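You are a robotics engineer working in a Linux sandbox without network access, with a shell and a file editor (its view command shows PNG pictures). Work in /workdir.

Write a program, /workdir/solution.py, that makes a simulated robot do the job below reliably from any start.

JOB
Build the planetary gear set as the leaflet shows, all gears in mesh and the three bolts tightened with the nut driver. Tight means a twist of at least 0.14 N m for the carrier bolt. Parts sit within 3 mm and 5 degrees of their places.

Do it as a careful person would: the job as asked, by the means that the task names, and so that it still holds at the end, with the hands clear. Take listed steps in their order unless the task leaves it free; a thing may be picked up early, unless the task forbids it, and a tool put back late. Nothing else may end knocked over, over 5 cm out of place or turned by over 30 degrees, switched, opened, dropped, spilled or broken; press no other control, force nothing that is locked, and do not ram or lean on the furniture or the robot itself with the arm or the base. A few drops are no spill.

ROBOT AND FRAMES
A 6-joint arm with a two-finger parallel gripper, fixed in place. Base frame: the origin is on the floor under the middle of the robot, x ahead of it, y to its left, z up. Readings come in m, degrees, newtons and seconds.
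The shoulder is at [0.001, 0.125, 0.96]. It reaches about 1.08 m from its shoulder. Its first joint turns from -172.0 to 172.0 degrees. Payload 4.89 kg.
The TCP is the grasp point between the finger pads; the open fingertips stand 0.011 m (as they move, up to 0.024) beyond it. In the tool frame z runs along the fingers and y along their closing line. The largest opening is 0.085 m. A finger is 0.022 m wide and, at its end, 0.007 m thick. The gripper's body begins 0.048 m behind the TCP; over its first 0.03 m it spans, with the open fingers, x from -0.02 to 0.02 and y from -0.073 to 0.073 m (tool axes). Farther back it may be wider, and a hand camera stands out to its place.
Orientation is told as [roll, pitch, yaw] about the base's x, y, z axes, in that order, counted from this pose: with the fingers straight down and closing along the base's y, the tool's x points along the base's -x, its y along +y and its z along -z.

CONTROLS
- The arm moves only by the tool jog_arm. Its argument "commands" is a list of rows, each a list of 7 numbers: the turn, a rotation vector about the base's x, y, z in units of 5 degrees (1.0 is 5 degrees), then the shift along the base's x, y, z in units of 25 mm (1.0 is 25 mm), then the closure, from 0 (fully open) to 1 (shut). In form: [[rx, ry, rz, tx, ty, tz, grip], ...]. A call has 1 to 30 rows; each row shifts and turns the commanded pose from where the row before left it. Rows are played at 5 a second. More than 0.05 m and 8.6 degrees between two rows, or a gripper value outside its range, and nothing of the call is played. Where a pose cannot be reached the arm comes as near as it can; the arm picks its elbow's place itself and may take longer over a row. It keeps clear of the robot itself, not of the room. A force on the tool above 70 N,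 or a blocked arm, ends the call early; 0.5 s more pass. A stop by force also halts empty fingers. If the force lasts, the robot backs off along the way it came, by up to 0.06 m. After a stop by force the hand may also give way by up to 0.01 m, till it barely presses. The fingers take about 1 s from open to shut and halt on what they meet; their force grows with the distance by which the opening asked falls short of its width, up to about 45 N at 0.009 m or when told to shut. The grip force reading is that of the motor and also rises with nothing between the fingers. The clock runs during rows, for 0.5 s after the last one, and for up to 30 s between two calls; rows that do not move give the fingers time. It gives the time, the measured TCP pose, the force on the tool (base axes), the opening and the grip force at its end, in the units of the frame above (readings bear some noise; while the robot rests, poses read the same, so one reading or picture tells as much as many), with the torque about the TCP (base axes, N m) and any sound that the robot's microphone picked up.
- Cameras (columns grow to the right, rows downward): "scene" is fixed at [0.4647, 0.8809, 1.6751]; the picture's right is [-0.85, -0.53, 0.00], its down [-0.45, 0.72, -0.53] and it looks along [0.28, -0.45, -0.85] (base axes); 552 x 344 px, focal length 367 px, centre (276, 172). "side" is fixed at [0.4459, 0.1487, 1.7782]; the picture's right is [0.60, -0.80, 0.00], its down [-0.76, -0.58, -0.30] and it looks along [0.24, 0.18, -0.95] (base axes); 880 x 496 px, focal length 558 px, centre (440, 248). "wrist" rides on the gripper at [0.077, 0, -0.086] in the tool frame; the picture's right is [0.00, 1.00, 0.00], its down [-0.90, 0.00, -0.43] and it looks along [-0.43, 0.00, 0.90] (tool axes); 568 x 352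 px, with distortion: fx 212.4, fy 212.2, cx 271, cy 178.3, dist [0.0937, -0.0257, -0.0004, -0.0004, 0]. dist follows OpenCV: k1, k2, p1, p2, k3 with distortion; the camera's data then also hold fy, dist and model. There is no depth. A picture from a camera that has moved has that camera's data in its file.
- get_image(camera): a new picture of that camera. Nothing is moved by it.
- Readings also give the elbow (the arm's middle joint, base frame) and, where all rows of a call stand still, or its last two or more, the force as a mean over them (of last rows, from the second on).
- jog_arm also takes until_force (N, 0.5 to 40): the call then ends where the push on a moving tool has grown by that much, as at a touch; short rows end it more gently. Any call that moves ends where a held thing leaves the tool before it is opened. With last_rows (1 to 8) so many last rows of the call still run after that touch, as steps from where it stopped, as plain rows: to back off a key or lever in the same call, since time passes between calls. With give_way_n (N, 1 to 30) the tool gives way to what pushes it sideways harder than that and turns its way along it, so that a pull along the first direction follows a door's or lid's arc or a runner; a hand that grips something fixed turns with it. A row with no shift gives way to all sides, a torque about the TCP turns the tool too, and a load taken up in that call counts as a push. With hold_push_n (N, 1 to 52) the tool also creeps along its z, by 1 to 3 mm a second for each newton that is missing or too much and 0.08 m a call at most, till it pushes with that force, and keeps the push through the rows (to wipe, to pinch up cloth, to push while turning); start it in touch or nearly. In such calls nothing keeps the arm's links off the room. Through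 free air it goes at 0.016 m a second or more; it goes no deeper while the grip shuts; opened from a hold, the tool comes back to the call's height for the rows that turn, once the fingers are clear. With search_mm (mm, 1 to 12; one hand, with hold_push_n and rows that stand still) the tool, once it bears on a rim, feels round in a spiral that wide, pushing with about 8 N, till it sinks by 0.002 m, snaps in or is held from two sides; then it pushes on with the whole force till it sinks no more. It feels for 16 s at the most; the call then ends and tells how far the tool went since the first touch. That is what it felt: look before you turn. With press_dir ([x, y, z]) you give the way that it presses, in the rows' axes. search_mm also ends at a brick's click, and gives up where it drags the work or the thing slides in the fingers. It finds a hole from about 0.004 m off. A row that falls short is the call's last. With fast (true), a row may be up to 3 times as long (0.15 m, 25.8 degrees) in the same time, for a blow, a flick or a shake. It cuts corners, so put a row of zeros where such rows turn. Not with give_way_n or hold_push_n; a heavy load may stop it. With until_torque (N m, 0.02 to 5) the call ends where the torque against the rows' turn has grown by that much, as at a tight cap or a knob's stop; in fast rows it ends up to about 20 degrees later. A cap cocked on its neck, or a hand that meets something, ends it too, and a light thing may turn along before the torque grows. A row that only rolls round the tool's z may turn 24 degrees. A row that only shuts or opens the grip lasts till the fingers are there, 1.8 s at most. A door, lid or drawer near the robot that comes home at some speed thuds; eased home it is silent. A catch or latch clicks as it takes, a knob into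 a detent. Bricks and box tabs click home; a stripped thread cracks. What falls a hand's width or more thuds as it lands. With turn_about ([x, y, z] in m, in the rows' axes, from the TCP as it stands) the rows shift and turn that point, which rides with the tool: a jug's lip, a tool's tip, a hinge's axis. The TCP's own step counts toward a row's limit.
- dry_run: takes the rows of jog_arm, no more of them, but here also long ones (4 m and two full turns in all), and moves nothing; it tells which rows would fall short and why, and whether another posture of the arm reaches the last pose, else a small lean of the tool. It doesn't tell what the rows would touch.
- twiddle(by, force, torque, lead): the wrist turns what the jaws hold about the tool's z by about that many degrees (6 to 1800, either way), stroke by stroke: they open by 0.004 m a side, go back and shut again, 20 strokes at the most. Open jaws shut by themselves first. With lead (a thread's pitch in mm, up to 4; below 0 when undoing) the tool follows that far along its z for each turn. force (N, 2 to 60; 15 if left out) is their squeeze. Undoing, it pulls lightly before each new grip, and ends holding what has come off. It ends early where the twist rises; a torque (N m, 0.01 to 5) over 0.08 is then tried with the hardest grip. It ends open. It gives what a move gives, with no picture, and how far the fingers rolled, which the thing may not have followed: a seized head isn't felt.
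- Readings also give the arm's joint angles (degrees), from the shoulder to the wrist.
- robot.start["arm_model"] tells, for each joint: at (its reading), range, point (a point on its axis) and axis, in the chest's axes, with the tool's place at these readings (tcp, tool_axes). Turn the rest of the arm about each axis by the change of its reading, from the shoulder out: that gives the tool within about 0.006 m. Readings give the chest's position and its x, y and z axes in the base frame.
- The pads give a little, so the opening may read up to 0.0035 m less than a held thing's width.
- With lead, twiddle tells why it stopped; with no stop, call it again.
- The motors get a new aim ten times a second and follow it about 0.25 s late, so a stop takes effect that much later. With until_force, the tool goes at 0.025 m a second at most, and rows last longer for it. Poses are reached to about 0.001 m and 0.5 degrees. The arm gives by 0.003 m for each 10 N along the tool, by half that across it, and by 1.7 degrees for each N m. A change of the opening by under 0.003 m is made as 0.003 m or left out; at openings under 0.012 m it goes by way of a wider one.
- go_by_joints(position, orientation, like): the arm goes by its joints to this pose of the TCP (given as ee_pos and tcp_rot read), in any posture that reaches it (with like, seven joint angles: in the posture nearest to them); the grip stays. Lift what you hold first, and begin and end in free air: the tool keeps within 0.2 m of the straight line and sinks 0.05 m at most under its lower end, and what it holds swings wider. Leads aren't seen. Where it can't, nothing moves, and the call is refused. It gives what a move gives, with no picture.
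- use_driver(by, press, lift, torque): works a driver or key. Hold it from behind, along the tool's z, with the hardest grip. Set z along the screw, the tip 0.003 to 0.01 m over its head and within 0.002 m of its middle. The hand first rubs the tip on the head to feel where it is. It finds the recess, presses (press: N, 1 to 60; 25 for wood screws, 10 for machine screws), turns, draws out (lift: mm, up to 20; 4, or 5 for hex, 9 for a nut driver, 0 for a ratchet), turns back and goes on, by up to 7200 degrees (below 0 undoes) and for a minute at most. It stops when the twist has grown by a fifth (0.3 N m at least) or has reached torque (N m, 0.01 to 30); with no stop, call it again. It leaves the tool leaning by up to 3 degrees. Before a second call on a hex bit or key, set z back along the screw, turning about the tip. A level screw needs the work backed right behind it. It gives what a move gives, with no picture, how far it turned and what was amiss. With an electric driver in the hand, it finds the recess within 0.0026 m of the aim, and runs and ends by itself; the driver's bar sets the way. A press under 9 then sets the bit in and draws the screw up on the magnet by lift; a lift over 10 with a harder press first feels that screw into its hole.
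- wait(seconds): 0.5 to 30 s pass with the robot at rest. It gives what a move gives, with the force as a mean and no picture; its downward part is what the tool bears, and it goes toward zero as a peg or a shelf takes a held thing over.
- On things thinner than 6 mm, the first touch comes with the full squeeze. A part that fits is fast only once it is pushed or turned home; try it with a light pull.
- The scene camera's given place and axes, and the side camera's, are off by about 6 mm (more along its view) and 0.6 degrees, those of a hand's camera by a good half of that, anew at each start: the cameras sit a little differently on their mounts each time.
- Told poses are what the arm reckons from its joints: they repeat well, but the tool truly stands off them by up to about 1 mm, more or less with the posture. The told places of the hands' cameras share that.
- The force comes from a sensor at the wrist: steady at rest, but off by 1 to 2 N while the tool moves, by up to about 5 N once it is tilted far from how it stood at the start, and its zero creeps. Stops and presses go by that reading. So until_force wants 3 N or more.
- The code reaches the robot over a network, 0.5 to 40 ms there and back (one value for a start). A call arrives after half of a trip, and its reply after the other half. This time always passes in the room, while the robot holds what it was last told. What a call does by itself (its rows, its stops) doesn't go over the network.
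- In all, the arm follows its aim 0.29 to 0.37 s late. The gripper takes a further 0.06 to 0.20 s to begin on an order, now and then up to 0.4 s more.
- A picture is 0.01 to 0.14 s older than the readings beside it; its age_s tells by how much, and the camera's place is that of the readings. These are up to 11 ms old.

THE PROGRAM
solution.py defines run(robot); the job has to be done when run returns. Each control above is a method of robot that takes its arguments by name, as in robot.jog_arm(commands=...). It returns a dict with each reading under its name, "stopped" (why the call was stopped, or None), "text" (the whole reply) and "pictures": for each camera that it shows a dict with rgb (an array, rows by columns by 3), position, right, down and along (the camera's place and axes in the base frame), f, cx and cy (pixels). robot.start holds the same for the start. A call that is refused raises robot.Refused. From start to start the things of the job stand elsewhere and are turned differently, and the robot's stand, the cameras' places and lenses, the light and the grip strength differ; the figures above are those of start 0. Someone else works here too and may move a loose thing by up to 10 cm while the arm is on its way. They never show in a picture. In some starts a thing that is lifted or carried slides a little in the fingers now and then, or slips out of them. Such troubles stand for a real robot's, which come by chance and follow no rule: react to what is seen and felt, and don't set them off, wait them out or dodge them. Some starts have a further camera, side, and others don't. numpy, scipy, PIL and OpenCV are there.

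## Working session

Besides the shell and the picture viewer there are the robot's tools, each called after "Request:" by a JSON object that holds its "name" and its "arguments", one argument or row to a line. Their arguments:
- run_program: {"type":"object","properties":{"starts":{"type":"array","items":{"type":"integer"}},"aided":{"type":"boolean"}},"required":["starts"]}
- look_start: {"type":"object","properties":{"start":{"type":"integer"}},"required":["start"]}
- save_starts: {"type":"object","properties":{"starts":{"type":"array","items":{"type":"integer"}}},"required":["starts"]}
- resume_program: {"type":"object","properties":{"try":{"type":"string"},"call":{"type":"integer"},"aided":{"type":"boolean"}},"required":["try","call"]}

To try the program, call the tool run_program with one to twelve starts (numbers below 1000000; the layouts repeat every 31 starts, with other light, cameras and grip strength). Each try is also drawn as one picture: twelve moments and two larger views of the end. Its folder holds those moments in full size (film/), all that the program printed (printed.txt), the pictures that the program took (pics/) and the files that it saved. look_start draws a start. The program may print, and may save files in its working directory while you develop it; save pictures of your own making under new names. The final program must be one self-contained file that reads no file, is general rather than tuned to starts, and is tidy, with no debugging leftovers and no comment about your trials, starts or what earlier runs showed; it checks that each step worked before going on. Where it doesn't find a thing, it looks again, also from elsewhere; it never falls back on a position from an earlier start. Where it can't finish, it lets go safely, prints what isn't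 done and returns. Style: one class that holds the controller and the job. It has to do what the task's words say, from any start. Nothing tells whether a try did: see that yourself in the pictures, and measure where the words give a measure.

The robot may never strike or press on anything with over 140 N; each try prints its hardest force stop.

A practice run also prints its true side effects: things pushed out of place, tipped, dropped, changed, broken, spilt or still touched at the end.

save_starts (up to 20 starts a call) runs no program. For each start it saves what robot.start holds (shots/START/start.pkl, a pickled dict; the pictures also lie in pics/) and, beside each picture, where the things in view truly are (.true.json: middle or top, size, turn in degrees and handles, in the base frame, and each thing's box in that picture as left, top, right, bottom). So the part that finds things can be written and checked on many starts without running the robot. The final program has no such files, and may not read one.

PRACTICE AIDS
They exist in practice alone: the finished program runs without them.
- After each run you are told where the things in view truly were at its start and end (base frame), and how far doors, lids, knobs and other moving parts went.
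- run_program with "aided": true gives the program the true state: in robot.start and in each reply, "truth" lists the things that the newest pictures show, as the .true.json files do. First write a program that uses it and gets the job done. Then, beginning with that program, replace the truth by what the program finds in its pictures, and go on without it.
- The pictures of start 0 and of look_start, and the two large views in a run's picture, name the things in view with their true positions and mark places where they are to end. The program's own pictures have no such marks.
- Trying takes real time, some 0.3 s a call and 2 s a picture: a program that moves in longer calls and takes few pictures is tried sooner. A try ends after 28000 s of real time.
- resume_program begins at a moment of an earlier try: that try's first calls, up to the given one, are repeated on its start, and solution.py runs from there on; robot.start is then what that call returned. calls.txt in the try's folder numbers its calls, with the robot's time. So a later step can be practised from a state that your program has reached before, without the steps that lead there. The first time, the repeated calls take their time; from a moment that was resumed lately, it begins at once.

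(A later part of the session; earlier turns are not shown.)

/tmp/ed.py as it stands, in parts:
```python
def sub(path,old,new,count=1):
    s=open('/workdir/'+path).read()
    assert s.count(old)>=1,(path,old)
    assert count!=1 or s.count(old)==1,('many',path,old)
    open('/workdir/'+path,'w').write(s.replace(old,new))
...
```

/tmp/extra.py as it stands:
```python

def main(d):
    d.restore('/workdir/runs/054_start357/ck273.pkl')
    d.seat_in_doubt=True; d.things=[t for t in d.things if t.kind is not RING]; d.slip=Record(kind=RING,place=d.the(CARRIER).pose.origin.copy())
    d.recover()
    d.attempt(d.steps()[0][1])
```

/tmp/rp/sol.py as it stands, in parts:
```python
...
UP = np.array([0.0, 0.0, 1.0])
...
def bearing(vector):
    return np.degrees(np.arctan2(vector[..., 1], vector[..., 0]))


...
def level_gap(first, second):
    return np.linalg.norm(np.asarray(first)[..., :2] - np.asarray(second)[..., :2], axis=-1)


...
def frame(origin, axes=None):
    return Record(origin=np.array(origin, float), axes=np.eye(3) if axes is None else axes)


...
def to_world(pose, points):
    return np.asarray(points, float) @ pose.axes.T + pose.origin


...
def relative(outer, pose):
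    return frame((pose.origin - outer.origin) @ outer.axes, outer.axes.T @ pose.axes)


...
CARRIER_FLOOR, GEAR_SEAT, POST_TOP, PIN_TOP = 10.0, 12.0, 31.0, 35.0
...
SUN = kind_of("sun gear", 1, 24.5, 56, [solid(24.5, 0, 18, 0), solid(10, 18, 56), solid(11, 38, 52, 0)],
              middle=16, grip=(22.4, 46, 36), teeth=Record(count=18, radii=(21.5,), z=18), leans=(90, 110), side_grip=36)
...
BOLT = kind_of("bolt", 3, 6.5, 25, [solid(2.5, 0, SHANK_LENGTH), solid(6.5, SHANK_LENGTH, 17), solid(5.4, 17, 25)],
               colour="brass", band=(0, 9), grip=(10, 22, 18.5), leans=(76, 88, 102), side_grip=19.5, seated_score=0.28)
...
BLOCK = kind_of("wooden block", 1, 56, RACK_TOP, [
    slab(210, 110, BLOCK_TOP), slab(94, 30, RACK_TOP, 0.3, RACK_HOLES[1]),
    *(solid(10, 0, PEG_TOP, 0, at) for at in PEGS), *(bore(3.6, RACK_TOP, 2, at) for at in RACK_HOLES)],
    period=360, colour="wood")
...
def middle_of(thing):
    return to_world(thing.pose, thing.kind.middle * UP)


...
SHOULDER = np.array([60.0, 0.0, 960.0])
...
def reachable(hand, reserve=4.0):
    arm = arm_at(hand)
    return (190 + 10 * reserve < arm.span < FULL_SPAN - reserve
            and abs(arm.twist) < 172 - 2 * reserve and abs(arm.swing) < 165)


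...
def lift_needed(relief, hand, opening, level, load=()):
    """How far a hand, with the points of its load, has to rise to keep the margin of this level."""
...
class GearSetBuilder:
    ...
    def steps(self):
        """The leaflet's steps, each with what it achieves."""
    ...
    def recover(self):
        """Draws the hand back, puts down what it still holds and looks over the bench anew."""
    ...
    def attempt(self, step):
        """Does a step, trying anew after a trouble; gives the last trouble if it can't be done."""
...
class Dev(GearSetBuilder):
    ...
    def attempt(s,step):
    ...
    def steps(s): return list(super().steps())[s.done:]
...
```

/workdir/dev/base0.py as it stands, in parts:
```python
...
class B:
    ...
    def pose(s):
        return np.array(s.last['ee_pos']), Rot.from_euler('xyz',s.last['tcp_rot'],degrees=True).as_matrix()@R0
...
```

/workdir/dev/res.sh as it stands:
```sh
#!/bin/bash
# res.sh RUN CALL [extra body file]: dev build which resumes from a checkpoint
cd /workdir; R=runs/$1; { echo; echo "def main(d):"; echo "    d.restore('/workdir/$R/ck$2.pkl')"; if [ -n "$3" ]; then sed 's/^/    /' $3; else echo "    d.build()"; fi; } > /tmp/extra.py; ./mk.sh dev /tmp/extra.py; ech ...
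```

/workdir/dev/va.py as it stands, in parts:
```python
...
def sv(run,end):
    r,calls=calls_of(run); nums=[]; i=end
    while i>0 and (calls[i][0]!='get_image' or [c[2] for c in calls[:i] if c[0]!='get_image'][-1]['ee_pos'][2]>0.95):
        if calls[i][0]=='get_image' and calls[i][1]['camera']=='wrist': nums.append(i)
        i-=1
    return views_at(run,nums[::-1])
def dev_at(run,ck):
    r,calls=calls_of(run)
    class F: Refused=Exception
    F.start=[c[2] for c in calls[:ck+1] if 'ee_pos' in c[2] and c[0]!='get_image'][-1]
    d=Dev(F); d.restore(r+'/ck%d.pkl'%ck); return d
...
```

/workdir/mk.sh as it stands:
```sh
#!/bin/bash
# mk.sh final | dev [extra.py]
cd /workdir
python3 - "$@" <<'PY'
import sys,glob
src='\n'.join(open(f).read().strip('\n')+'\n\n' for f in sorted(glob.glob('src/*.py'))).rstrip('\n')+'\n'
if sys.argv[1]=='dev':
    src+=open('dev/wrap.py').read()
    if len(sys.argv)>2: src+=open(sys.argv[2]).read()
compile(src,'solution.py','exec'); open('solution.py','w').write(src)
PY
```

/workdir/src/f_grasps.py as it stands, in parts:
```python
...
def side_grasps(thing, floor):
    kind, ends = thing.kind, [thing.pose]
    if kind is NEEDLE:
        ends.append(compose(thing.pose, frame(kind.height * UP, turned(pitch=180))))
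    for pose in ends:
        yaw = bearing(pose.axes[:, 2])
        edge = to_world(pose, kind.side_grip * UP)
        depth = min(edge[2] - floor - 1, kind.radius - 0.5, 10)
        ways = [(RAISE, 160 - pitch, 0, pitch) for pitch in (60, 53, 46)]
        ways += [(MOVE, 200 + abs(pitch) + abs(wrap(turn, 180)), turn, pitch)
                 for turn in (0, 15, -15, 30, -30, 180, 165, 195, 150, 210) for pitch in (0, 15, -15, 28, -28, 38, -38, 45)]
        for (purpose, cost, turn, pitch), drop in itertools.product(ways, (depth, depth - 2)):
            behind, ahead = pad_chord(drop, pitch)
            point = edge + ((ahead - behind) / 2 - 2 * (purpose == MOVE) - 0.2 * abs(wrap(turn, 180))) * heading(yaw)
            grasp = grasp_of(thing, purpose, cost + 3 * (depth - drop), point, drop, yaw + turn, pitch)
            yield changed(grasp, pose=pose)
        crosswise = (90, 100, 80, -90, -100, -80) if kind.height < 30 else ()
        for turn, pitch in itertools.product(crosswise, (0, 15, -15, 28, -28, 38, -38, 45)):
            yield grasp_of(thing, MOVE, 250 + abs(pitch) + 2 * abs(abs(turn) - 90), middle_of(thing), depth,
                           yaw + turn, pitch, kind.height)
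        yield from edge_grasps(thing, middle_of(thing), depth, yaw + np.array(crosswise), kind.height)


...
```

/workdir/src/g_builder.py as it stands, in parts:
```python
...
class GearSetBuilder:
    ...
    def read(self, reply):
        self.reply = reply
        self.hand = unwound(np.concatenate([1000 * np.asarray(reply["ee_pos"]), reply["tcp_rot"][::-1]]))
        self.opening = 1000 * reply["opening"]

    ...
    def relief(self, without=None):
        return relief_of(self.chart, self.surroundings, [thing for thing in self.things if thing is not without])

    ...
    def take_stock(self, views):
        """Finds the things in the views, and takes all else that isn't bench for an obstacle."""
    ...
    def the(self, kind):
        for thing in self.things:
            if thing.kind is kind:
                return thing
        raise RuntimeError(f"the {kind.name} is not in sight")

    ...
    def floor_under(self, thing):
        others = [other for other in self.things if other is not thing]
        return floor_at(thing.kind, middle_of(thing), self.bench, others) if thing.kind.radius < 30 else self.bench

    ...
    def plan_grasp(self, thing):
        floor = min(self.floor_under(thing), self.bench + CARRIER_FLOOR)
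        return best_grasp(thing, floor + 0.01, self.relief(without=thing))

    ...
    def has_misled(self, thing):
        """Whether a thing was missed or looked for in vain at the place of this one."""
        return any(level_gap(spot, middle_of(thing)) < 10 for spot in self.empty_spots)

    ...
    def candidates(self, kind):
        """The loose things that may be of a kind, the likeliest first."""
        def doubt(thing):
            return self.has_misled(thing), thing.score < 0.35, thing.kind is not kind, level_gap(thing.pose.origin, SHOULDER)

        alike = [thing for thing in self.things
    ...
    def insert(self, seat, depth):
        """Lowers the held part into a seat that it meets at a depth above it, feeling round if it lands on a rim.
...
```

```bash
cd /workdir && python3 - <<'E'
import sys; sys.path.insert(0,'dev')
from ed import *
sub('src/g_builder.py',"""            return self.has_misled(thing), thing.score < 0.35, thing.kind is not kind, level_gap(thing.pose.origin, SHOULDER)
""","""            return (self.has_misled(thing), thing.score < 0.35, thing.kind is not kind, thing.score < 0.45,
                    level_gap(thing.pose.origin, SHOULDER))
""")
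sub('src/f_grasps.py',"crosswise = (90, 100, 80, -90, -100, -80) if","crosswise = (90, 100, 80, 108, 72, -90, -100, -80, -108, -72) if")
E
cat > /tmp/t.py <<'E'
exec(open('/workdir/dev/pre.py').read())
d=dev_at('059_start419',625); d.things=[t for t in d.things if t.kind is not BOLT]
for e in (695,):
    d.take_stock(sv('059_start419',e)); t=d.candidates(BOLT)[0]; b=d.the(BLOCK)
    L=relative(b.pose,t.pose); g=d.plan_grasp(t); print(t.score,to_world(L,12.5*UP),bearing(L.axes[:,2]),g and (g.cost,g.hand,g.opening))
    rel=d.relief(without=t); floor=min(d.floor_under(t), d.bench+CARRIER_FLOOR)+.01
    R=[]
    for g in side_grasps(t,floor):
        R.append((round(lift_needed(rel,g.hand,g.width+6,0),1),reachable(g.hand),round(g.cost),g.hand.round(0)))
    R.sort(key=lambda r:r[0]); print(*R[:6],sep='\n')
    print([(x.kind.name,relative(b.pose,frame(middle_of(x))).origin.round(),round(x.score,2)) for x in d.things if level_gap(middle_of(x),middle_of(t))<80])
E
time python3 /tmp/t.py
```

```text
0.32955559323704214 [83.55 -7.05 15.61] 16.696547662632103 (np.float64(358.23775724319484), array([519.93, 569.99, 773.08, -10.79,   0.  ,   0.  ]), 37)
(np.float64(-1.6), np.True_, 346, array([520., 570., 773., -11.,   0.,   0.]))
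(np.float64(-1.6), np.True_, 347, array([520., 570., 773., 169.,   0.,   0.]))
(np.float64(12.3), np.True_, 332, array([520., 570., 774., -11.,  45.,   0.]))
(np.float64(13.1), np.True_, 325, array([518., 570., 775., -11.,  38.,   0.]))
(np.float64(13.1), np.True_, 327, array([518., 570., 775., 169., -38.,   0.]))
(np.float64(14.3), np.True_, 299, array([516., 571., 775.,  -3.,  28.,   0.]))
[('bolt', array([84., -7., 16.]), 0.33)]
real	0m28.741s
user	0m27.189s
sys	0m1.036s
```

```bash
cd /workdir && cat dev/wrap.py | head -90; sed -n 655,668p runs/059_start419/calls.txt | cut -c1-150; sed -n 426,436p runs/059_start423/calls.txt | cut -c1-150
```

```text
# ================= development wrapper (not part of the final file)
import pickle, time, traceback, os
np.set_printoptions(precision=2,suppress=True,linewidth=200)
LOG=open('log.txt','w')
def log(*a): print(*a,file=LOG,flush=True)
MAXT=14
TN={'blue nut driver':'nut driver','tool block':"driver's stand",'planet carrier':'carrier','bronze thrust washer':'bronze washer','carrier bolt':'bolt'}
def ov(view,shape,pose,n=240,label='',half=None,dots=True):
    e=outline(shape,pose,view); uv=e.pixels
    if len(uv)==0: uv=project(view,pose.origin[None])
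    c=(uv.min(0)+uv.max(0))/2; half=half or max((uv.max(0)-uv.min(0)).max()*0.75,22)
    k=n/2/half; M=np.array([[1/k,0,c[0]-half],[0,1/k,c[1]-half]])
    a=cv2.warpAffine(view.image[:,:,::-1].copy(),M,(n,n),flags=cv2.INTER_CUBIC|cv2.WARP_INVERSE_MAP)
    a=(255*(np.clip(a,0,255)/255.)**0.7).astype(np.uint8)
    if dots:
        for q,ok in list(zip((uv-c+half)*k,sample(view.clear,uv)))[::2]:
            if ok>.5: cv2.circle(a,tuple(np.round(q).astype(int)),1,(255,0,255),-1)
    cv2.putText(a,label,(3,12),0,.4,(0,255,255),1)
    return a
def strip(r): return {**r,'pictures':{c:{a:b for a,b in p.items() if a!='rgb'} for c,p in r.get('pictures',{}).items()}}
KNOWN={'time','chest axes','chest position','grasp_force','contact_force',"joints allow a turn about the tool's z of",'tcp_rot','pictures','moment','elbow','mean force','opening','truth','text','joint angles','ee_pos','fingers rolled','strokes','stops so far'}
class Proxy:
    def __init__(s,robot): s._r=robot; s.start=robot.start; s.Refused=robot.Refused; s.n=0; s.truth=robot.start.get('truth'); s.pics=[]; s.calls=[('start',{},strip(robot.start))]
    def __getattr__(s,name):
        f=getattr(s._r,name)
        def g(**k):
            r=f(**k); s.n+=1; s.calls.append((name,k,strip(r)))
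            if name=='get_image':
                s.truth=r.get('truth'); return r
            odd={a:b for a,b in r.items() if a not in KNOWN and not a.startswith('stopped')}
            if odd: log('ODD #%d'%s.n,odd)
            s.state={a:r[a] for a in ('ee_pos','tcp_rot','opening') if a in r}
            o={a:b for a,b in k.items() if a!='commands'}
            extra=r['text'].split('chest axes')[-1].split('\n',1)[-1][:400].replace('\n',' | ') if name not in('jog_arm','wait') else ''
            log('   #%d %s %s %s t=%.0f'%(s.n,name[:3],len(k.get('commands',[])),o or '',r['time']),np.array(r['ee_pos'])*1000,np.array(r['tcp_rot'][::-1]),'F',r['contact_force'],'M',r['moment'],'op %.1f'%(r['opening']*1000),r['grasp_force'],(r['stopped'] or '').replace('the force on the tool changed by as much as was asked','FORCE').split('; the commanded')[0][:160],r.get('sound') or '','REACH' if 'out of reach' in r['text'] else '',extra)
            return r
        return g
class Dev(GearSetBuilder):
    def __init__(s,robot):
        s.done=0; s.ims=[]; s.troubles=0; s.t0=time.time(); super().__init__(Proxy(robot)); s.robot.state=robot.start
    def true(s,kind,pose):
        T=[t for t in s.robot.truth or [] if TN.get(t['name'],t['name'])==kind.name]
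        if not T: return ''
        m=to_world(pose,kind.height/2*UP); t=min(T,key=lambda t:np.linalg.norm(np.array(t['centre'])*1000-m))
        per=kind.period or (360/kind.teeth.count if kind.teeth else 0)
        return 'TRUE d=%s tilt %s %s'%(m-np.array(t['centre'])*1000,t['tilt'],'dyaw %.1f'%wrap(spin_of(pose)-t['yaw'],per) if per else '')
    def take_stock(s,views):
        super().take_stock(views)
        log('STOCK #%d'%s.robot.n,len(views),'views;','; '.join('%s %.2f %s L%.0f%s'%(t.kind.name,t.score,middle_of(t).round().astype(int),lean_of(t.pose),' FALLEN'*t.fallen) for t in s.things))
        h=s.relief().layers[0]; cv2.imwrite('relief%d.png'%s.robot.n,cv2.applyColorMap(np.clip(np.sqrt(np.maximum(h-s.bench,0))*18,0,255).astype(np.uint8),cv2.COLORMAP_INFERNO).T.swapaxes(0,2).transpose(1,0,2)[::-1,::-1])
    def calibrate(s,v):
        super().calibrate(v); log('CALIBRATED',s.mount,s.bench)
    def measure(s,thing,views):
        old=middle_of(thing)
        try: super().measure(thing,views)
        finally:
            for v in views[-(3 if len(views)>2 else 1):]: s.ims.append(ov(v,thing.shape,thing.pose,label='#%d %s %.2f'%(s.robot.n,thing.kind.name[:8],thing.score)))
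        log('MEASURE #%d'%s.robot.n,thing.kind.name,'%.2f'%thing.score,middle_of(thing),'moved',middle_of(thing)-old,'lean %.1f spin %.1f'%(lean_of(thing.pose),spin_of(thing.pose)),s.true(thing.kind,thing.pose))
    def pick(s,thing,g):
        log('PICK #%d'%s.robot.n,thing.kind.name,g.purpose,'cost %.1f'%g.cost,g.hand,g.opening); super().pick(thing,g)
    def check_grip(s,views):
        old=s.held.grip
        try: super().check_grip(views)
        finally:
            if s.held:
                new=s.held.grip; k=s.held.kind; w=compose(views[-1].tool,new)
                log('GRIP #%d'%s.robot.n,k.name,new.origin,'change',new.origin-old.origin,Rotation.from_matrix(new.axes@old.axes.T).as_rotvec(degrees=True),'score %.2f'%score_of(suited(views[-1:],k),k.shape,w),s.true(k,w))
                s.ims.append(ov(views[-1],k.shape,w,label='#%d held'%s.robot.n))
    def insert(s,seat,depth):
        n=s.robot.n; k=s.held.kind.name
        try: super().insert(seat,depth)
        finally: log('INSERT #%d'%s.robot.n,k,'lowerings',sum('until_force' in c[1] for c in s.robot.calls[-(s.robot.n-n):]),'left %.1f'%(s.hand[2]-hand_holding(s.held.grip,seat)[2]) if s.held else '')
    def planet_phase(s,views):
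        r=super().planet_phase(views); c=s.the(CARRIER)
        log('PHASE %.1f'%r,np.array([tooth_phase(views,compose(c.pose,frame(pin+GEAR_SEAT*UP)),PLANET.teeth) for pin in PINS]).ravel()); return r
    def look(s):
        s.view=super().look(); return s.view
    def sits(s,kind,seat,view):
        r=super().sits(kind,seat,view); c=s.the(CARRIER); w=compose(c.pose,seat)
        shape=[changed(piece, weight=0) for piece in c.shape] + placed(kind.shape, seat); pose=refine(suited([view], kind), shape, c.pose, (2, 2, 0, 0, 0, 0))
        log('SITS #%d'%s.robot.n,kind.name,r,'%.2f gap %.1f'%(score_of(suited([view],kind),shape,pose),level_gap(pose.origin,c.pose.origin)),'clarity %.3f'%tooth_phase([view],w,kind.teeth)[1] if kind.teeth else ''); return r
    def attempt(s,step):
        def wrapped(f):
            def g():
                try: return f()
                except Exception as e:
                    log('TROUBLE #%d'%s.robot.n,repr(e),'in',[x.name for x in traceback.extract_tb(e.__traceback__)][1:])
                    if not isinstance(e,RuntimeError): log(traceback.format_exc())
                    s.robot.get_image(camera='scene'); s.look(); s.troubles+=1
655 1234.5 s jog_arm
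656 1234.5 s get_image
657 1236.2 s jog_arm
658 1237.2 s jog_arm
659 1240.8 s jog_arm
660 1242.2 s jog_arm
661 1243.5 s jog_arm
662 1245.8 s jog_arm
663 1246.7 s jog_arm
664 1248.3 s jog_arm
665 1249.7 s jog_arm
666 1249.7 s get_image
667 1249.7 s get_image
668 1250.8 s jog_arm
426 857.1 s jog_arm
427 857.1 s get_image
428 858.7 s jog_arm
429 860.0 s jog_arm
430 863.9 s jog_arm
431 865.2 s jog_arm
432 866.5 s jog_arm
433 869.1 s jog_arm
434 870.0 s jog_arm
435 871.9 s jog_arm
436 873.4 s jog_arm
```

```bash
cd /workdir && sed -n 90,140p dev/wrap.py | cut -c1-260; grep -n "TROUBLE" runs/059_start419/log.txt runs/059_start423/log.txt | cut -c1-170 | head -30
```

```text
                    s.robot.get_image(camera='scene'); s.look(); s.troubles+=1
                    log('TRUTH',[(t['name'][-9:],[round(1000*x) for x in t['centre']],t['tilt']) for t in s.robot.truth or []])
                    if s.troubles>MAXT: raise SystemError('too many troubles')
                    raise
            return g
        s.recover=wrapped(lambda: GearSetBuilder.recover(s))
        r=super().attempt(wrapped(step))
        if not r: s.done+=1; s.checkpoint()
        return r
    def steps(s): return list(super().steps())[s.done:]
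    def wind_back(s,home):
        s.home=home; return super().wind_back(home)
    def stroke(s):
        r=super().stroke(); log('STROKE #%d'%s.robot.n,r,'level %.1f'%(s.hand[2]-s.home[2]),s.home,'real %.0fs'%(time.time()-s.t0)); return r
    def draw_tight(s,rest):
        r=super().draw_tight(rest); log('TIGHT #%d'%s.robot.n,r,'level %.1f'%(s.hand[2]-s.home[2])); return r
    def seen_in_seat(s,kind,seat,n):
        try: return super().seen_in_seat(kind,seat,n)
        finally:
            w=compose(s.the(CARRIER).pose,seat)
            s.ims.append(ov(s.view,kind.shape,w,label='#%d seated?'%s.robot.n,half=max(45,kind.radius*2.2)))
            log('CONFIRM #%d'%s.robot.n,kind.name,len(s.fitted),s.true(kind,w),'real %.0fs'%(time.time()-s.t0))
    def checkpoint(s):
        st={k:v for k,v in vars(s).items() if k not in('robot','ims','view','reply','t0','recover','troubles','slip','candidates','free_bench','pick')}
        st['things']=[(t.kind.name,{a:b for a,b in vars(t).items() if a not in('kind','shape')}) for t in s.things]
        st['fitted']=[(p.kind.name,p.seat,p.carrier_spin) for p in s.fitted]
        st['chart']=(s.chart.low,s.chart.low+np.array(s.chart.size[::-1])*s.chart.cell-0.01,s.chart.cell)
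        st['held']=s.held and (s.held.kind.name,{a:b for a,b in vars(s.held).items() if a!='kind'})
        st['heads']=[t.shape is BOLT_HEAD for t in s.things]; log('CK',s.robot.n)
        pickle.dump(st,open('ck%d.pkl'%s.robot.n,'wb'))
    def restore(s,path):
        st=pickle.load(open(path,'rb')); K={k.name:k for k in (BLOCK,CARRIER,RING,PLATE,DRIVER,STAND,SUN,PLANET,THRUST,WASHER,NEEDLE,BOLT)}; vars(s).update(st)
        s.slip=None; s.robot.n=int(path.split('ck')[-1][:-4]); s.read(s.robot.start); s.aim=s.hand.copy(); s.aim[4:]=0; s.chart=chart_of(*st['chart']); s.free_bench=s.chart,(s.surroundings<s.bench+1)&(s.inland>0)
        if hasattr(s.robot._r,'get_image'): s.robot.start={**s.robot.start,'pictures':s.robot._r.get_image(camera='scene')['pictures']}
        s.fitted=[Record(kind=K[n],seat=p,carrier_spin=c) for n,p,c in st['fitted']]
        s.things=[Record(kind=K[n],shape=assembly_shape(s.fitted) if n=='carrier' else K[n].shape,**{'fallen':False,**d}) for n,d in st['things']]
        if s.held: s.held=Record(kind=K[s.held[0]],**{'seen':False,**s.held[1]}); s.aim=st['aim']
        for t in s.things:
            if t.kind is DRIVER and lean_of(t.pose)<45: t.shape=DRIVER_HANDLE
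        for t,h in zip(s.things,st.get('heads',[])):
            if h: t.shape=BOLT_HEAD
    def finish_log(s):
        ims=s.ims
        for i in range(0,len(ims),28):
            part=ims[i:i+28]
            while len(part)%7: part.append(part[0]*0)
            cv2.imwrite('sheet%d.png'%(i//28),np.vstack([np.hstack(part[j:j+7]) for j in range(0,len(part),7)]))
        pickle.dump(s.robot.calls,open('calls.pkl','wb')); pickle.dump(s.mount,open('mount.pkl','wb'))
def run(robot):
    d=Dev(robot)
    try: main(d)
runs/059_start419/log.txt:210:TROUBLE #203 RuntimeError('the planet gear slipped out of the fingers') in ['fit', 'bring_to_seat', 'views_over', 'look_from', 'travel', 'fo
runs/059_start419/log.txt:272:TROUBLE #276 RuntimeError('the planet gear slipped out of the fingers') in ['fit', 'bring_to_seat', 'views_over', 'look_from', 'travel', 'fo
runs/059_start419/log.txt:421:TROUBLE #429 RuntimeError('the ring gear slipped out of the fingers') in ['fit', 'bring_to_seat', 'views_over', 'look_from', 'travel', 'foll
runs/059_start419/log.txt:652:TROUBLE #659 RuntimeError('the bolt slipped out of the fingers') in ['fit', 'bring_to_seat', 'views_over', 'look_from', 'travel', 'follow', 
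runs/059_start419/log.txt:680:TROUBLE #701 RuntimeError('there is no bolt in sight that the fingers can take') in ['fit', 'bring_to_seat', 'take']
runs/059_start419/log.txt:710:TROUBLE #746 RuntimeError('the bolt is not where it was seen') in ['fit', 'bring_to_seat', 'take', 'approach', 'measure', 'measure']
runs/059_start419/log.txt:738:TROUBLE #788 RuntimeError('there is no bolt in sight that the fingers can take') in ['fit', 'bring_to_seat', 'take']
runs/059_start419/log.txt:766:TROUBLE #830 RuntimeError('there is no bolt in sight that the fingers can take') in ['fit', 'bring_to_seat', 'take']
runs/059_start419/log.txt:793:TROUBLE #870 RuntimeError('there is no bolt in sight that the fingers can take') in ['fit', 'bring_to_seat', 'take']
runs/059_start419/log.txt:821:TROUBLE #912 RuntimeError('there is no bolt in sight that the fingers can take') in ['fit', 'bring_to_seat', 'take']
runs/059_start419/log.txt:852:TROUBLE #959 RuntimeError('the bolt is not where it was seen') in ['fit', 'bring_to_seat', 'take', 'approach', 'measure', 'measure']
runs/059_start419/log.txt:891:TROUBLE #1016 RuntimeError('the needle bearing is not where it was seen') in ['fit', 'bring_to_seat', 'take', 'approach', 'measure', 'measur
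runs/059_start419/log.txt:920:TROUBLE #1059 RuntimeError('there is no bolt in sight that the fingers can take') in ['fit', 'bring_to_seat', 'take']
runs/059_start423/log.txt:108:TROUBLE #114 RuntimeError('the bronze washer slipped out of the fingers') in ['fit', 'bring_to_seat', 'views_over', 'look_from', 'travel', '
runs/059_start423/log.txt:191:TROUBLE #208 RuntimeError('the needle bearing is not where it was seen') in ['fit', 'bring_to_seat', 'take', 'approach', 'measure', 'measure
runs/059_start423/log.txt:224:TROUBLE #254 RuntimeError('the needle bearing slipped out of the fingers') in ['fit', 'bring_to_seat', 'views_over', 'look_from', 'travel', 
runs/059_start423/log.txt:403:TROUBLE #430 RuntimeError('the sun gear slipped out of the fingers') in ['fit', 'bring_to_seat', 'views_over', 'look_from', 'travel', 'follo
runs/059_start423/log.txt:432:TROUBLE #473 RuntimeError('the sun gear is not where it was seen') in ['fit', 'bring_to_seat', 'take', 'approach', 'measure', 'measure']
runs/059_start423/log.txt:465:TROUBLE #523 RuntimeError('the sun gear is not where it was seen') in ['fit', 'bring_to_seat', 'take', 'approach', 'measure', 'measure']
runs/059_start423/log.txt:496:TROUBLE #570 RuntimeError('the sun gear is not where it was seen') in ['fit', 'bring_to_seat', 'take', 'approach', 'measure', 'measure']
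runs/059_start423/log.txt:527:TROUBLE #617 RuntimeError('the sun gear is not where it was seen') in ['fit', 'bring_to_seat', 'take', 'approach', 'measure', 'measure']
runs/059_start423/log.txt:558:TROUBLE #664 RuntimeError('the sun gear is not where it was seen') in ['fit', 'bring_to_seat', 'take', 'approach', 'measure', 'measure']
runs/059_start423/log.txt:588:TROUBLE #709 RuntimeError('the sun gear is not where it was seen') in ['fit', 'bring_to_seat', 'take', 'approach', 'measure', 'measure']
runs/059_start423/log.txt:621:TROUBLE #759 RuntimeError('the sun gear is not where it was seen') in ['fit', 'bring_to_seat', 'take', 'approach', 'measure', 'measure']
runs/059_start423/log.txt:652:TROUBLE #806 RuntimeError('the sun gear is not where it was seen') in ['fit', 'bring_to_seat', 'take', 'approach', 'measure', 'measure']
runs/059_start423/log.txt:685:TROUBLE #856 RuntimeError('the sun gear is not where it was seen') in ['fit', 'bring_to_seat', 'take', 'approach', 'measure', 'measure']
```

```bash
cd /workdir && cat > /tmp/body2.py <<'E'
d.seat_in_doubt=True; d.things=[t for t in d.things if t.kind is not SUN]; d.slip=Record(kind=SUN,place=np.array([*d.hand[:2],d.bench]))
d.recover()
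d.attempt(d.steps()[0][1])
E
dev/res.sh 059_start423 418 /tmp/body2.py
```

```text
runs/059_start423
```

Request:
{"name": "resume_program", "arguments": {
  "try": "runs/059_start423",
  "call": 436,
  "aided": true
}}

```text
start 423: the program ran to its end; ended at 1165 s after 120 calls; force stops 0; side effects: none; picture: runs/060_start423/film.png
truly, at the start (base frame, m): planet carrier middle [0.799, 0.274, 0.757], turned -14.0 degrees; bronze thrust washer middle [0.662, 0.57, 0.759], turned -95.0 degrees; bronze thrust washer middle [0.658, 0.522, 0.759], turned -95.0 degrees; bronze thrust washer middle [0.654, 0.474, 0.759], turned -95.0 degrees; bronze thrust washer middle [0.65, 0.426, 0.759], turned -95.0 degrees; needle bearing middle [0.914, 0.47, 0.749], turned 125.0 degrees; planet gear middle [0.745, -0.07, 0.749], turned 169.0 degrees; needle bearing middle [0.521, 0.314, 0.749], turned 6.0 degrees; planet gear middle [0.59, 0.022, 0.749], turned 12.0 degrees; needle bearing middle [0.876, 0.623, 0.749], turned 72.0 degrees; planet gear middle [0.624, 0.24, 0.749], turned -139.0 degrees; sun gear middle [0.521, 0.574, 0.768], turned 176.0 degrees; ring gear middle [0.834, 0.082, 0.756], turned -76.0 degrees; carrier plate middle [0.795, 0.462, 0.75], turned 65.0 degrees; thrust bearing middle [0.657, -0.103, 0.745], turned -156.0 degrees; carrier bolt middle [0.795, 0.637, 0.747], turned 34.0 degrees
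truly, at the end (base frame, m): planet carrier middle [0.799, 0.274, 0.757], turned -14.0 degrees; bronze thrust washer middle [0.839, 0.265, 0.751], turned -153.0 degrees; bronze thrust washer middle [0.77, 0.244, 0.751], turned -126.0 degrees; bronze thrust washer middle [0.787, 0.314, 0.751], turned -67.0 degrees; bronze thrust washer middle [0.799, 0.274, 0.751], turned -132.0 degrees; needle bearing middle [0.77, 0.244, 0.761], turned -102.0 degrees; planet gear middle [0.839, 0.265, 0.761], turned -133.0 degrees; needle bearing middle [0.787, 0.314, 0.761], turned -13.0 degrees; planet gear middle [0.788, 0.314, 0.761], turned 59.0 degrees; needle bearing middle [0.839, 0.265, 0.761], turned 56.0 degrees; planet gear middle [0.77, 0.245, 0.761], turned 178.0 degrees; sun gear middle [0.799, 0.274, 0.78], turned -173.0 degrees; ring gear middle [0.834, 0.082, 0.756], turned -76.0 degrees; carrier plate middle [0.795, 0.462, 0.75], turned 65.0 degrees; thrust bearing middle [0.657, -0.103, 0.745], turned -156.0 degrees; carrier bolt middle [0.795, 0.637, 0.747], turned 34.0 degrees
```

```bash
cd /workdir && grep -v "^   #" runs/060_start423/log.txt | cut -c1-170 | grep -v STOCK | head -30; cat > /tmp/body2.py <<'E'
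d.seat_in_doubt=True; d.things=[t for t in d.things if t.kind is not BOLT]; d.slip=Record(kind=BOLT,place=np.array([*d.hand[:2],d.bench]))
d.recover()
d.attempt(d.steps()[0][1])
E
dev/res.sh 059_start419 625 /tmp/body2.py
```

```text
SITS #450 sun gear False -0.11 gap 1.6 clarity 0.048
SITS #452 sun gear False 0.21 gap 0.4 clarity 0.058
SITS #454 sun gear False 0.02 gap 0.5 clarity 0.049
CONFIRM #454 sun gear 10 TRUE d=[ 240.82 -264.54    7.  ] tilt 15 dyaw 3.4 real 97s
TROUBLE #459 RuntimeError('the sun gear is not where it was seen') in ['fit', 'bring_to_seat', 'take', 'approach', 'measure', 'measure']
TRUTH [('t carrier', [799, 274, 757], 0), ('st washer', [839, 265, 751], 0), ('st washer', [770, 244, 751], 0), ('st washer', [787, 314, 751], 0), ('st washer', [799, 274
SITS #498 sun gear False -0.10 gap 1.4 clarity 0.041
SITS #500 sun gear False 0.13 gap 0.7 clarity 0.061
SITS #502 sun gear False 0.03 gap 1.5 clarity 0.043
CONFIRM #502 sun gear 10 TRUE d=[ 240.83 -264.67    7.2 ] tilt 15 dyaw 3.3 real 213s
MEASURE #509 sun gear 0.61 [558.43 538.4  761.23] moved [-5.66  0.89 -1.21] lean 9.7 spin 173.5 TRUE d=[-1.58 -0.35  0.06] tilt 15 dyaw -9.5
PICK #509 sun gear move cost 6.8 [551.71 539.23 802.84  -6.5   -8.     0.  ] 34.4
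MEASURE #523 sun gear 0.59 [608.19 261.15 756.34] moved [-1.81  1.16 -0.03] lean 0.0 spin 166.7 TRUE d=[0.19 0.15 0.34] tilt 0 dyaw -0.3
PICK #523 sun gear fit cost 0.1 [608.19 261.15 800.08  22.68   0.     0.  ] 34.4
GRIP #532 sun gear [-0.35  0.55 60.86] change [-0.12  0.63  0.  ] [0. 0. 0.] score 0.70 TRUE d=[0.06 0.63 0.14] tilt 0 dyaw 0.2
MEASURE #532 carrier 0.70 [798.46 274.58 757.84] moved [-0.37  0.24  0.14] lean 0.0 spin 106.5 TRUE d=[-0.54  0.58  0.84] tilt 0 dyaw 0.5
PHASE 0.5 [0.08 0.22 0.18 0.26 1.4  0.21]
INSERT #534 sun gear lowerings 1 left -0.2
SITS #537 sun gear True 0.83 gap 0.2 clarity 0.149
CONFIRM #537 sun gear 10 TRUE d=[-0.56  0.55  0.34] tilt 0 dyaw -0.5 real 282s
CK 537
END real 282s cpu 137s mem 356
runs/059_start419
```

Request:
{"name": "resume_program", "arguments": {
  "try": "runs/059_start419",
  "call": 665,
  "aided": true
}}

```text
start 419: the program ran to its end; ended at 1448 s after 94 calls; force stops 0; side effects: none; picture: runs/061_start419/film.png
truly, at the start (base frame, m): planet carrier middle [0.671, 0.39, 0.757], turned -129.0 degrees; bronze thrust washer middle [0.573, 0.721, 0.759], turned -100.0 degrees; bronze thrust washer middle [0.565, 0.674, 0.759], turned -100.0 degrees; bronze thrust washer middle [0.556, 0.626, 0.759], turned -100.0 degrees; bronze thrust washer middle [0.548, 0.579, 0.759], turned -100.0 degrees; needle bearing middle [0.432, 0.57, 0.749], turned 168.0 degrees; planet gear middle [0.499, 0.292, 0.749], turned -89.0 degrees; needle bearing middle [0.479, 0.416, 0.749], turned 99.0 degrees; planet gear middle [0.427, 0.2, 0.749], turned 166.0 degrees; needle bearing middle [0.54, 0.476, 0.749], turned 77.0 degrees; planet gear middle [0.448, 0.098, 0.749], turned 26.0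 degrees; sun gear middle [0.774, 0.568, 0.768], turned 111.0 degrees; ring gear middle [0.727, 0.177, 0.756], turned 9.0 degrees; carrier plate middle [0.713, 0.688, 0.75], turned -8.0 degrees; thrust bearing middle [0.549, 0.155, 0.745], turned 38.0 degrees; carrier bolt middle [0.47, 0.503, 0.746], turned -130.0 degrees
truly, at the end (base frame, m): planet carrier middle [0.67, 0.39, 0.757], turned -129.0 degrees; bronze thrust washer middle [0.711, 0.384, 0.751], turned -140.0 degrees; bronze thrust washer middle [0.645, 0.358, 0.751], turned -121.0 degrees; bronze thrust washer middle [0.655, 0.429, 0.751], turned 173.0 degrees; bronze thrust washer middle [0.67, 0.39, 0.751], turned 162.0 degrees; needle bearing middle [0.711, 0.384, 0.761], turned 175.0 degrees; planet gear middle [0.711, 0.384, 0.761], turned -128.0 degrees; needle bearing middle [0.655, 0.429, 0.761], turned 74.0 degrees; planet gear middle [0.655, 0.429, 0.761], turned -178.0 degrees; needle bearing middle [0.644, 0.358, 0.761], turned 60.0 degrees; planet gear middle [0.645, 0.359, 0.761], turned 63.0 degrees; sun gear middle [0.67, 0.391, 0.78], turned 112.0 degrees; ring gear middle [0.67, 0.391, 0.766], turned 89.0 degrees; carrier plate middle [0.67, 0.39, 0.781], turned -9.0 degrees; thrust bearing middle [0.549, 0.155, 0.745], turned 38.0 degrees; carrier bolt middle [0.696, 0.423, 0.778], turned -9.0 degrees
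```

```bash
cd /workdir && grep -v "^   #" runs/061_start419/log.txt | cut -c1-170 | grep -v STOCK | head -30; grep STOCK runs/060_start423/log.txt | cut -c1-700; ./mk.sh final; wc solution.py; sed -n 1,30p solution.py
```

```text
SITS #661 bolt False 0.04 gap 0.5 
SITS #663 bolt False 0.02 gap 0.2 
SITS #665 bolt False 0.09 gap 1.6 
CONFIRM #665 bolt 15 TRUE d=[ 184.85 -148.15   21.08] tilt 102  real 77s
MEASURE #670 bolt 0.36 [511.6  571.76 755.62] moved [0.24 0.31 0.16] lean 98.8 spin 90.7 TRUE d=[ 0.6   0.76 -0.38] tilt 102 
PICK #670 bolt move cost 343.4 [517.35 570.04 774.09 -16.68   0.     0.  ] 37
MEASURE #684 bolt 0.61 [509.19 481.24 745.72] moved [-0.81  1.24 -0.91] lean 87.6 spin -75.4 TRUE d=[-0.81  0.24 -1.28] tilt 100 
PICK #684 bolt raise cost 102.5 [513.67 456.08 761.92 -79.91  60.     0.  ] 22
GRIP #690 bolt [10.23 -0.02 36.63] change [ 6.13 -0.06 -4.48] [ 0.38 20.68  0.02] score 0.62 TRUE d=[-0.01 -0.38  2.01] tilt 100 
GRIP #694 bolt [10.23 -0.02 36.63] change [0. 0. 0.] [0. 0. 0.] score 0.61 TRUE d=[-1.19 -1.84 -0.68] tilt 8 
MEASURE #694 wooden block 0.73 [531.13 652.32 753.87] moved [-0.9  -0.72  0.6 ] lean 0.0 spin -99.8 
INSERT #697 bolt lowerings 2 left 0.6
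MEASURE #704 bolt 0.64 [501.41 640.44 764.87] moved [1.91 0.94 0.  ] lean 0.0 spin 60.2 TRUE d=[-0.59 -0.56 -1.13] tilt 0 
PICK #704 bolt fit cost 0.1 [501.41 640.44 794.9   60.24   0.     0.  ] 22
GRIP #713 bolt [-0.24 -0.04 42.53] change [0. 0. 0.] [0. 0. 0.] score 0.43 TRUE d=[-0.23 -0.3   0.87] tilt 0 
MEASURE #713 carrier 0.63 [669.44 390.43 756.87] moved [-0.15  0.36  0.79] lean 0.0 spin 111.1 TRUE d=[-0.56  0.43 -0.13] tilt 0 dyaw 0.1
INSERT #715 bolt lowerings 1 left 1.6
SITS #718 bolt True 0.59 gap 0.9 
CONFIRM #718 bolt 15 TRUE d=[ 0.1  -0.16 -0.13] tilt 0  real 213s
CK 718
END real 213s cpu 40s mem 316
STOCK #448 14 views; wooden block 0.80 [628 500 754] L0; carrier plate 0.83 [796 462 750] L0; carrier 0.70 [799 274 758] L0; ring gear 0.69 [834  82 756] L0; nut driver 0.73 [875 -63 825] L0; driver's stand 0.31 [874 -65 752] L0; thrust bearing 0.87 [ 658 -103  745] L0; bolt 0.50 [597 356 747] L85; bolt 0.48 [794 635 750] L94; bolt 0.36 [529 388 749] L94; bolt 0.23 [683 549 752] L79; bolt 0.23 [571 420 751] L84; sun gear 0.71 [561 537 762] L15 FALLEN
STOCK #496 16 views; wooden block 0.79 [628 500 754] L0; carrier plate 0.84 [795 462 751] L0; carrier 0.72 [799 274 758] L0; ring gear 0.69 [834  82 756] L0; nut driver 0.74 [875 -63 825] L0; driver's stand 0.30 [873 -65 753] L0; thrust bearing 0.90 [ 657 -103  745] L0; bolt 0.50 [597 355 748] L84; bolt 0.47 [793 637 749] L94; bolt 0.32 [528 387 750] L90; bolt 0.27 [571 422 752] L82; bolt 0.24 [684 547 751] L82; sun gear 0.66 [564 538 762] L19 FALLEN
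 1863 11850 97661 solution.py
"""Builds the planetary gear set of the leaflet with a six-joint arm and its wrist camera.

Lengths are in millimetres and angles in degrees.  A hand pose is the array
[x, y, z, yaw, pitch, roll] of the TCP; a positive pitch lifts the camera over the fingers.
A part's pose is its origin, in the middle of its underside, and its axes.
"""
import contextlib
import functools
import itertools
from types import SimpleNamespace as Record

import cv2
import numpy as np
from scipy import ndimage, optimize
from scipy.spatial.transform import Rotation

ORIGIN = np.zeros(3)
UP = np.array([0.0, 0.0, 1.0])
YAW = np.array([0.0, 0.0, 0.0, 1.0, 0.0, 0.0])
FINGERS_DOWN = np.diag([-1.0, 1.0, -1.0])
NOMINAL_BENCH_HEIGHT = 740.0


# ---------------------------------------------------------------- geometry

def changed(record, **fields):
    return Record(**{**vars(record), **fields})


def wrap(angle, period=360.0):
```

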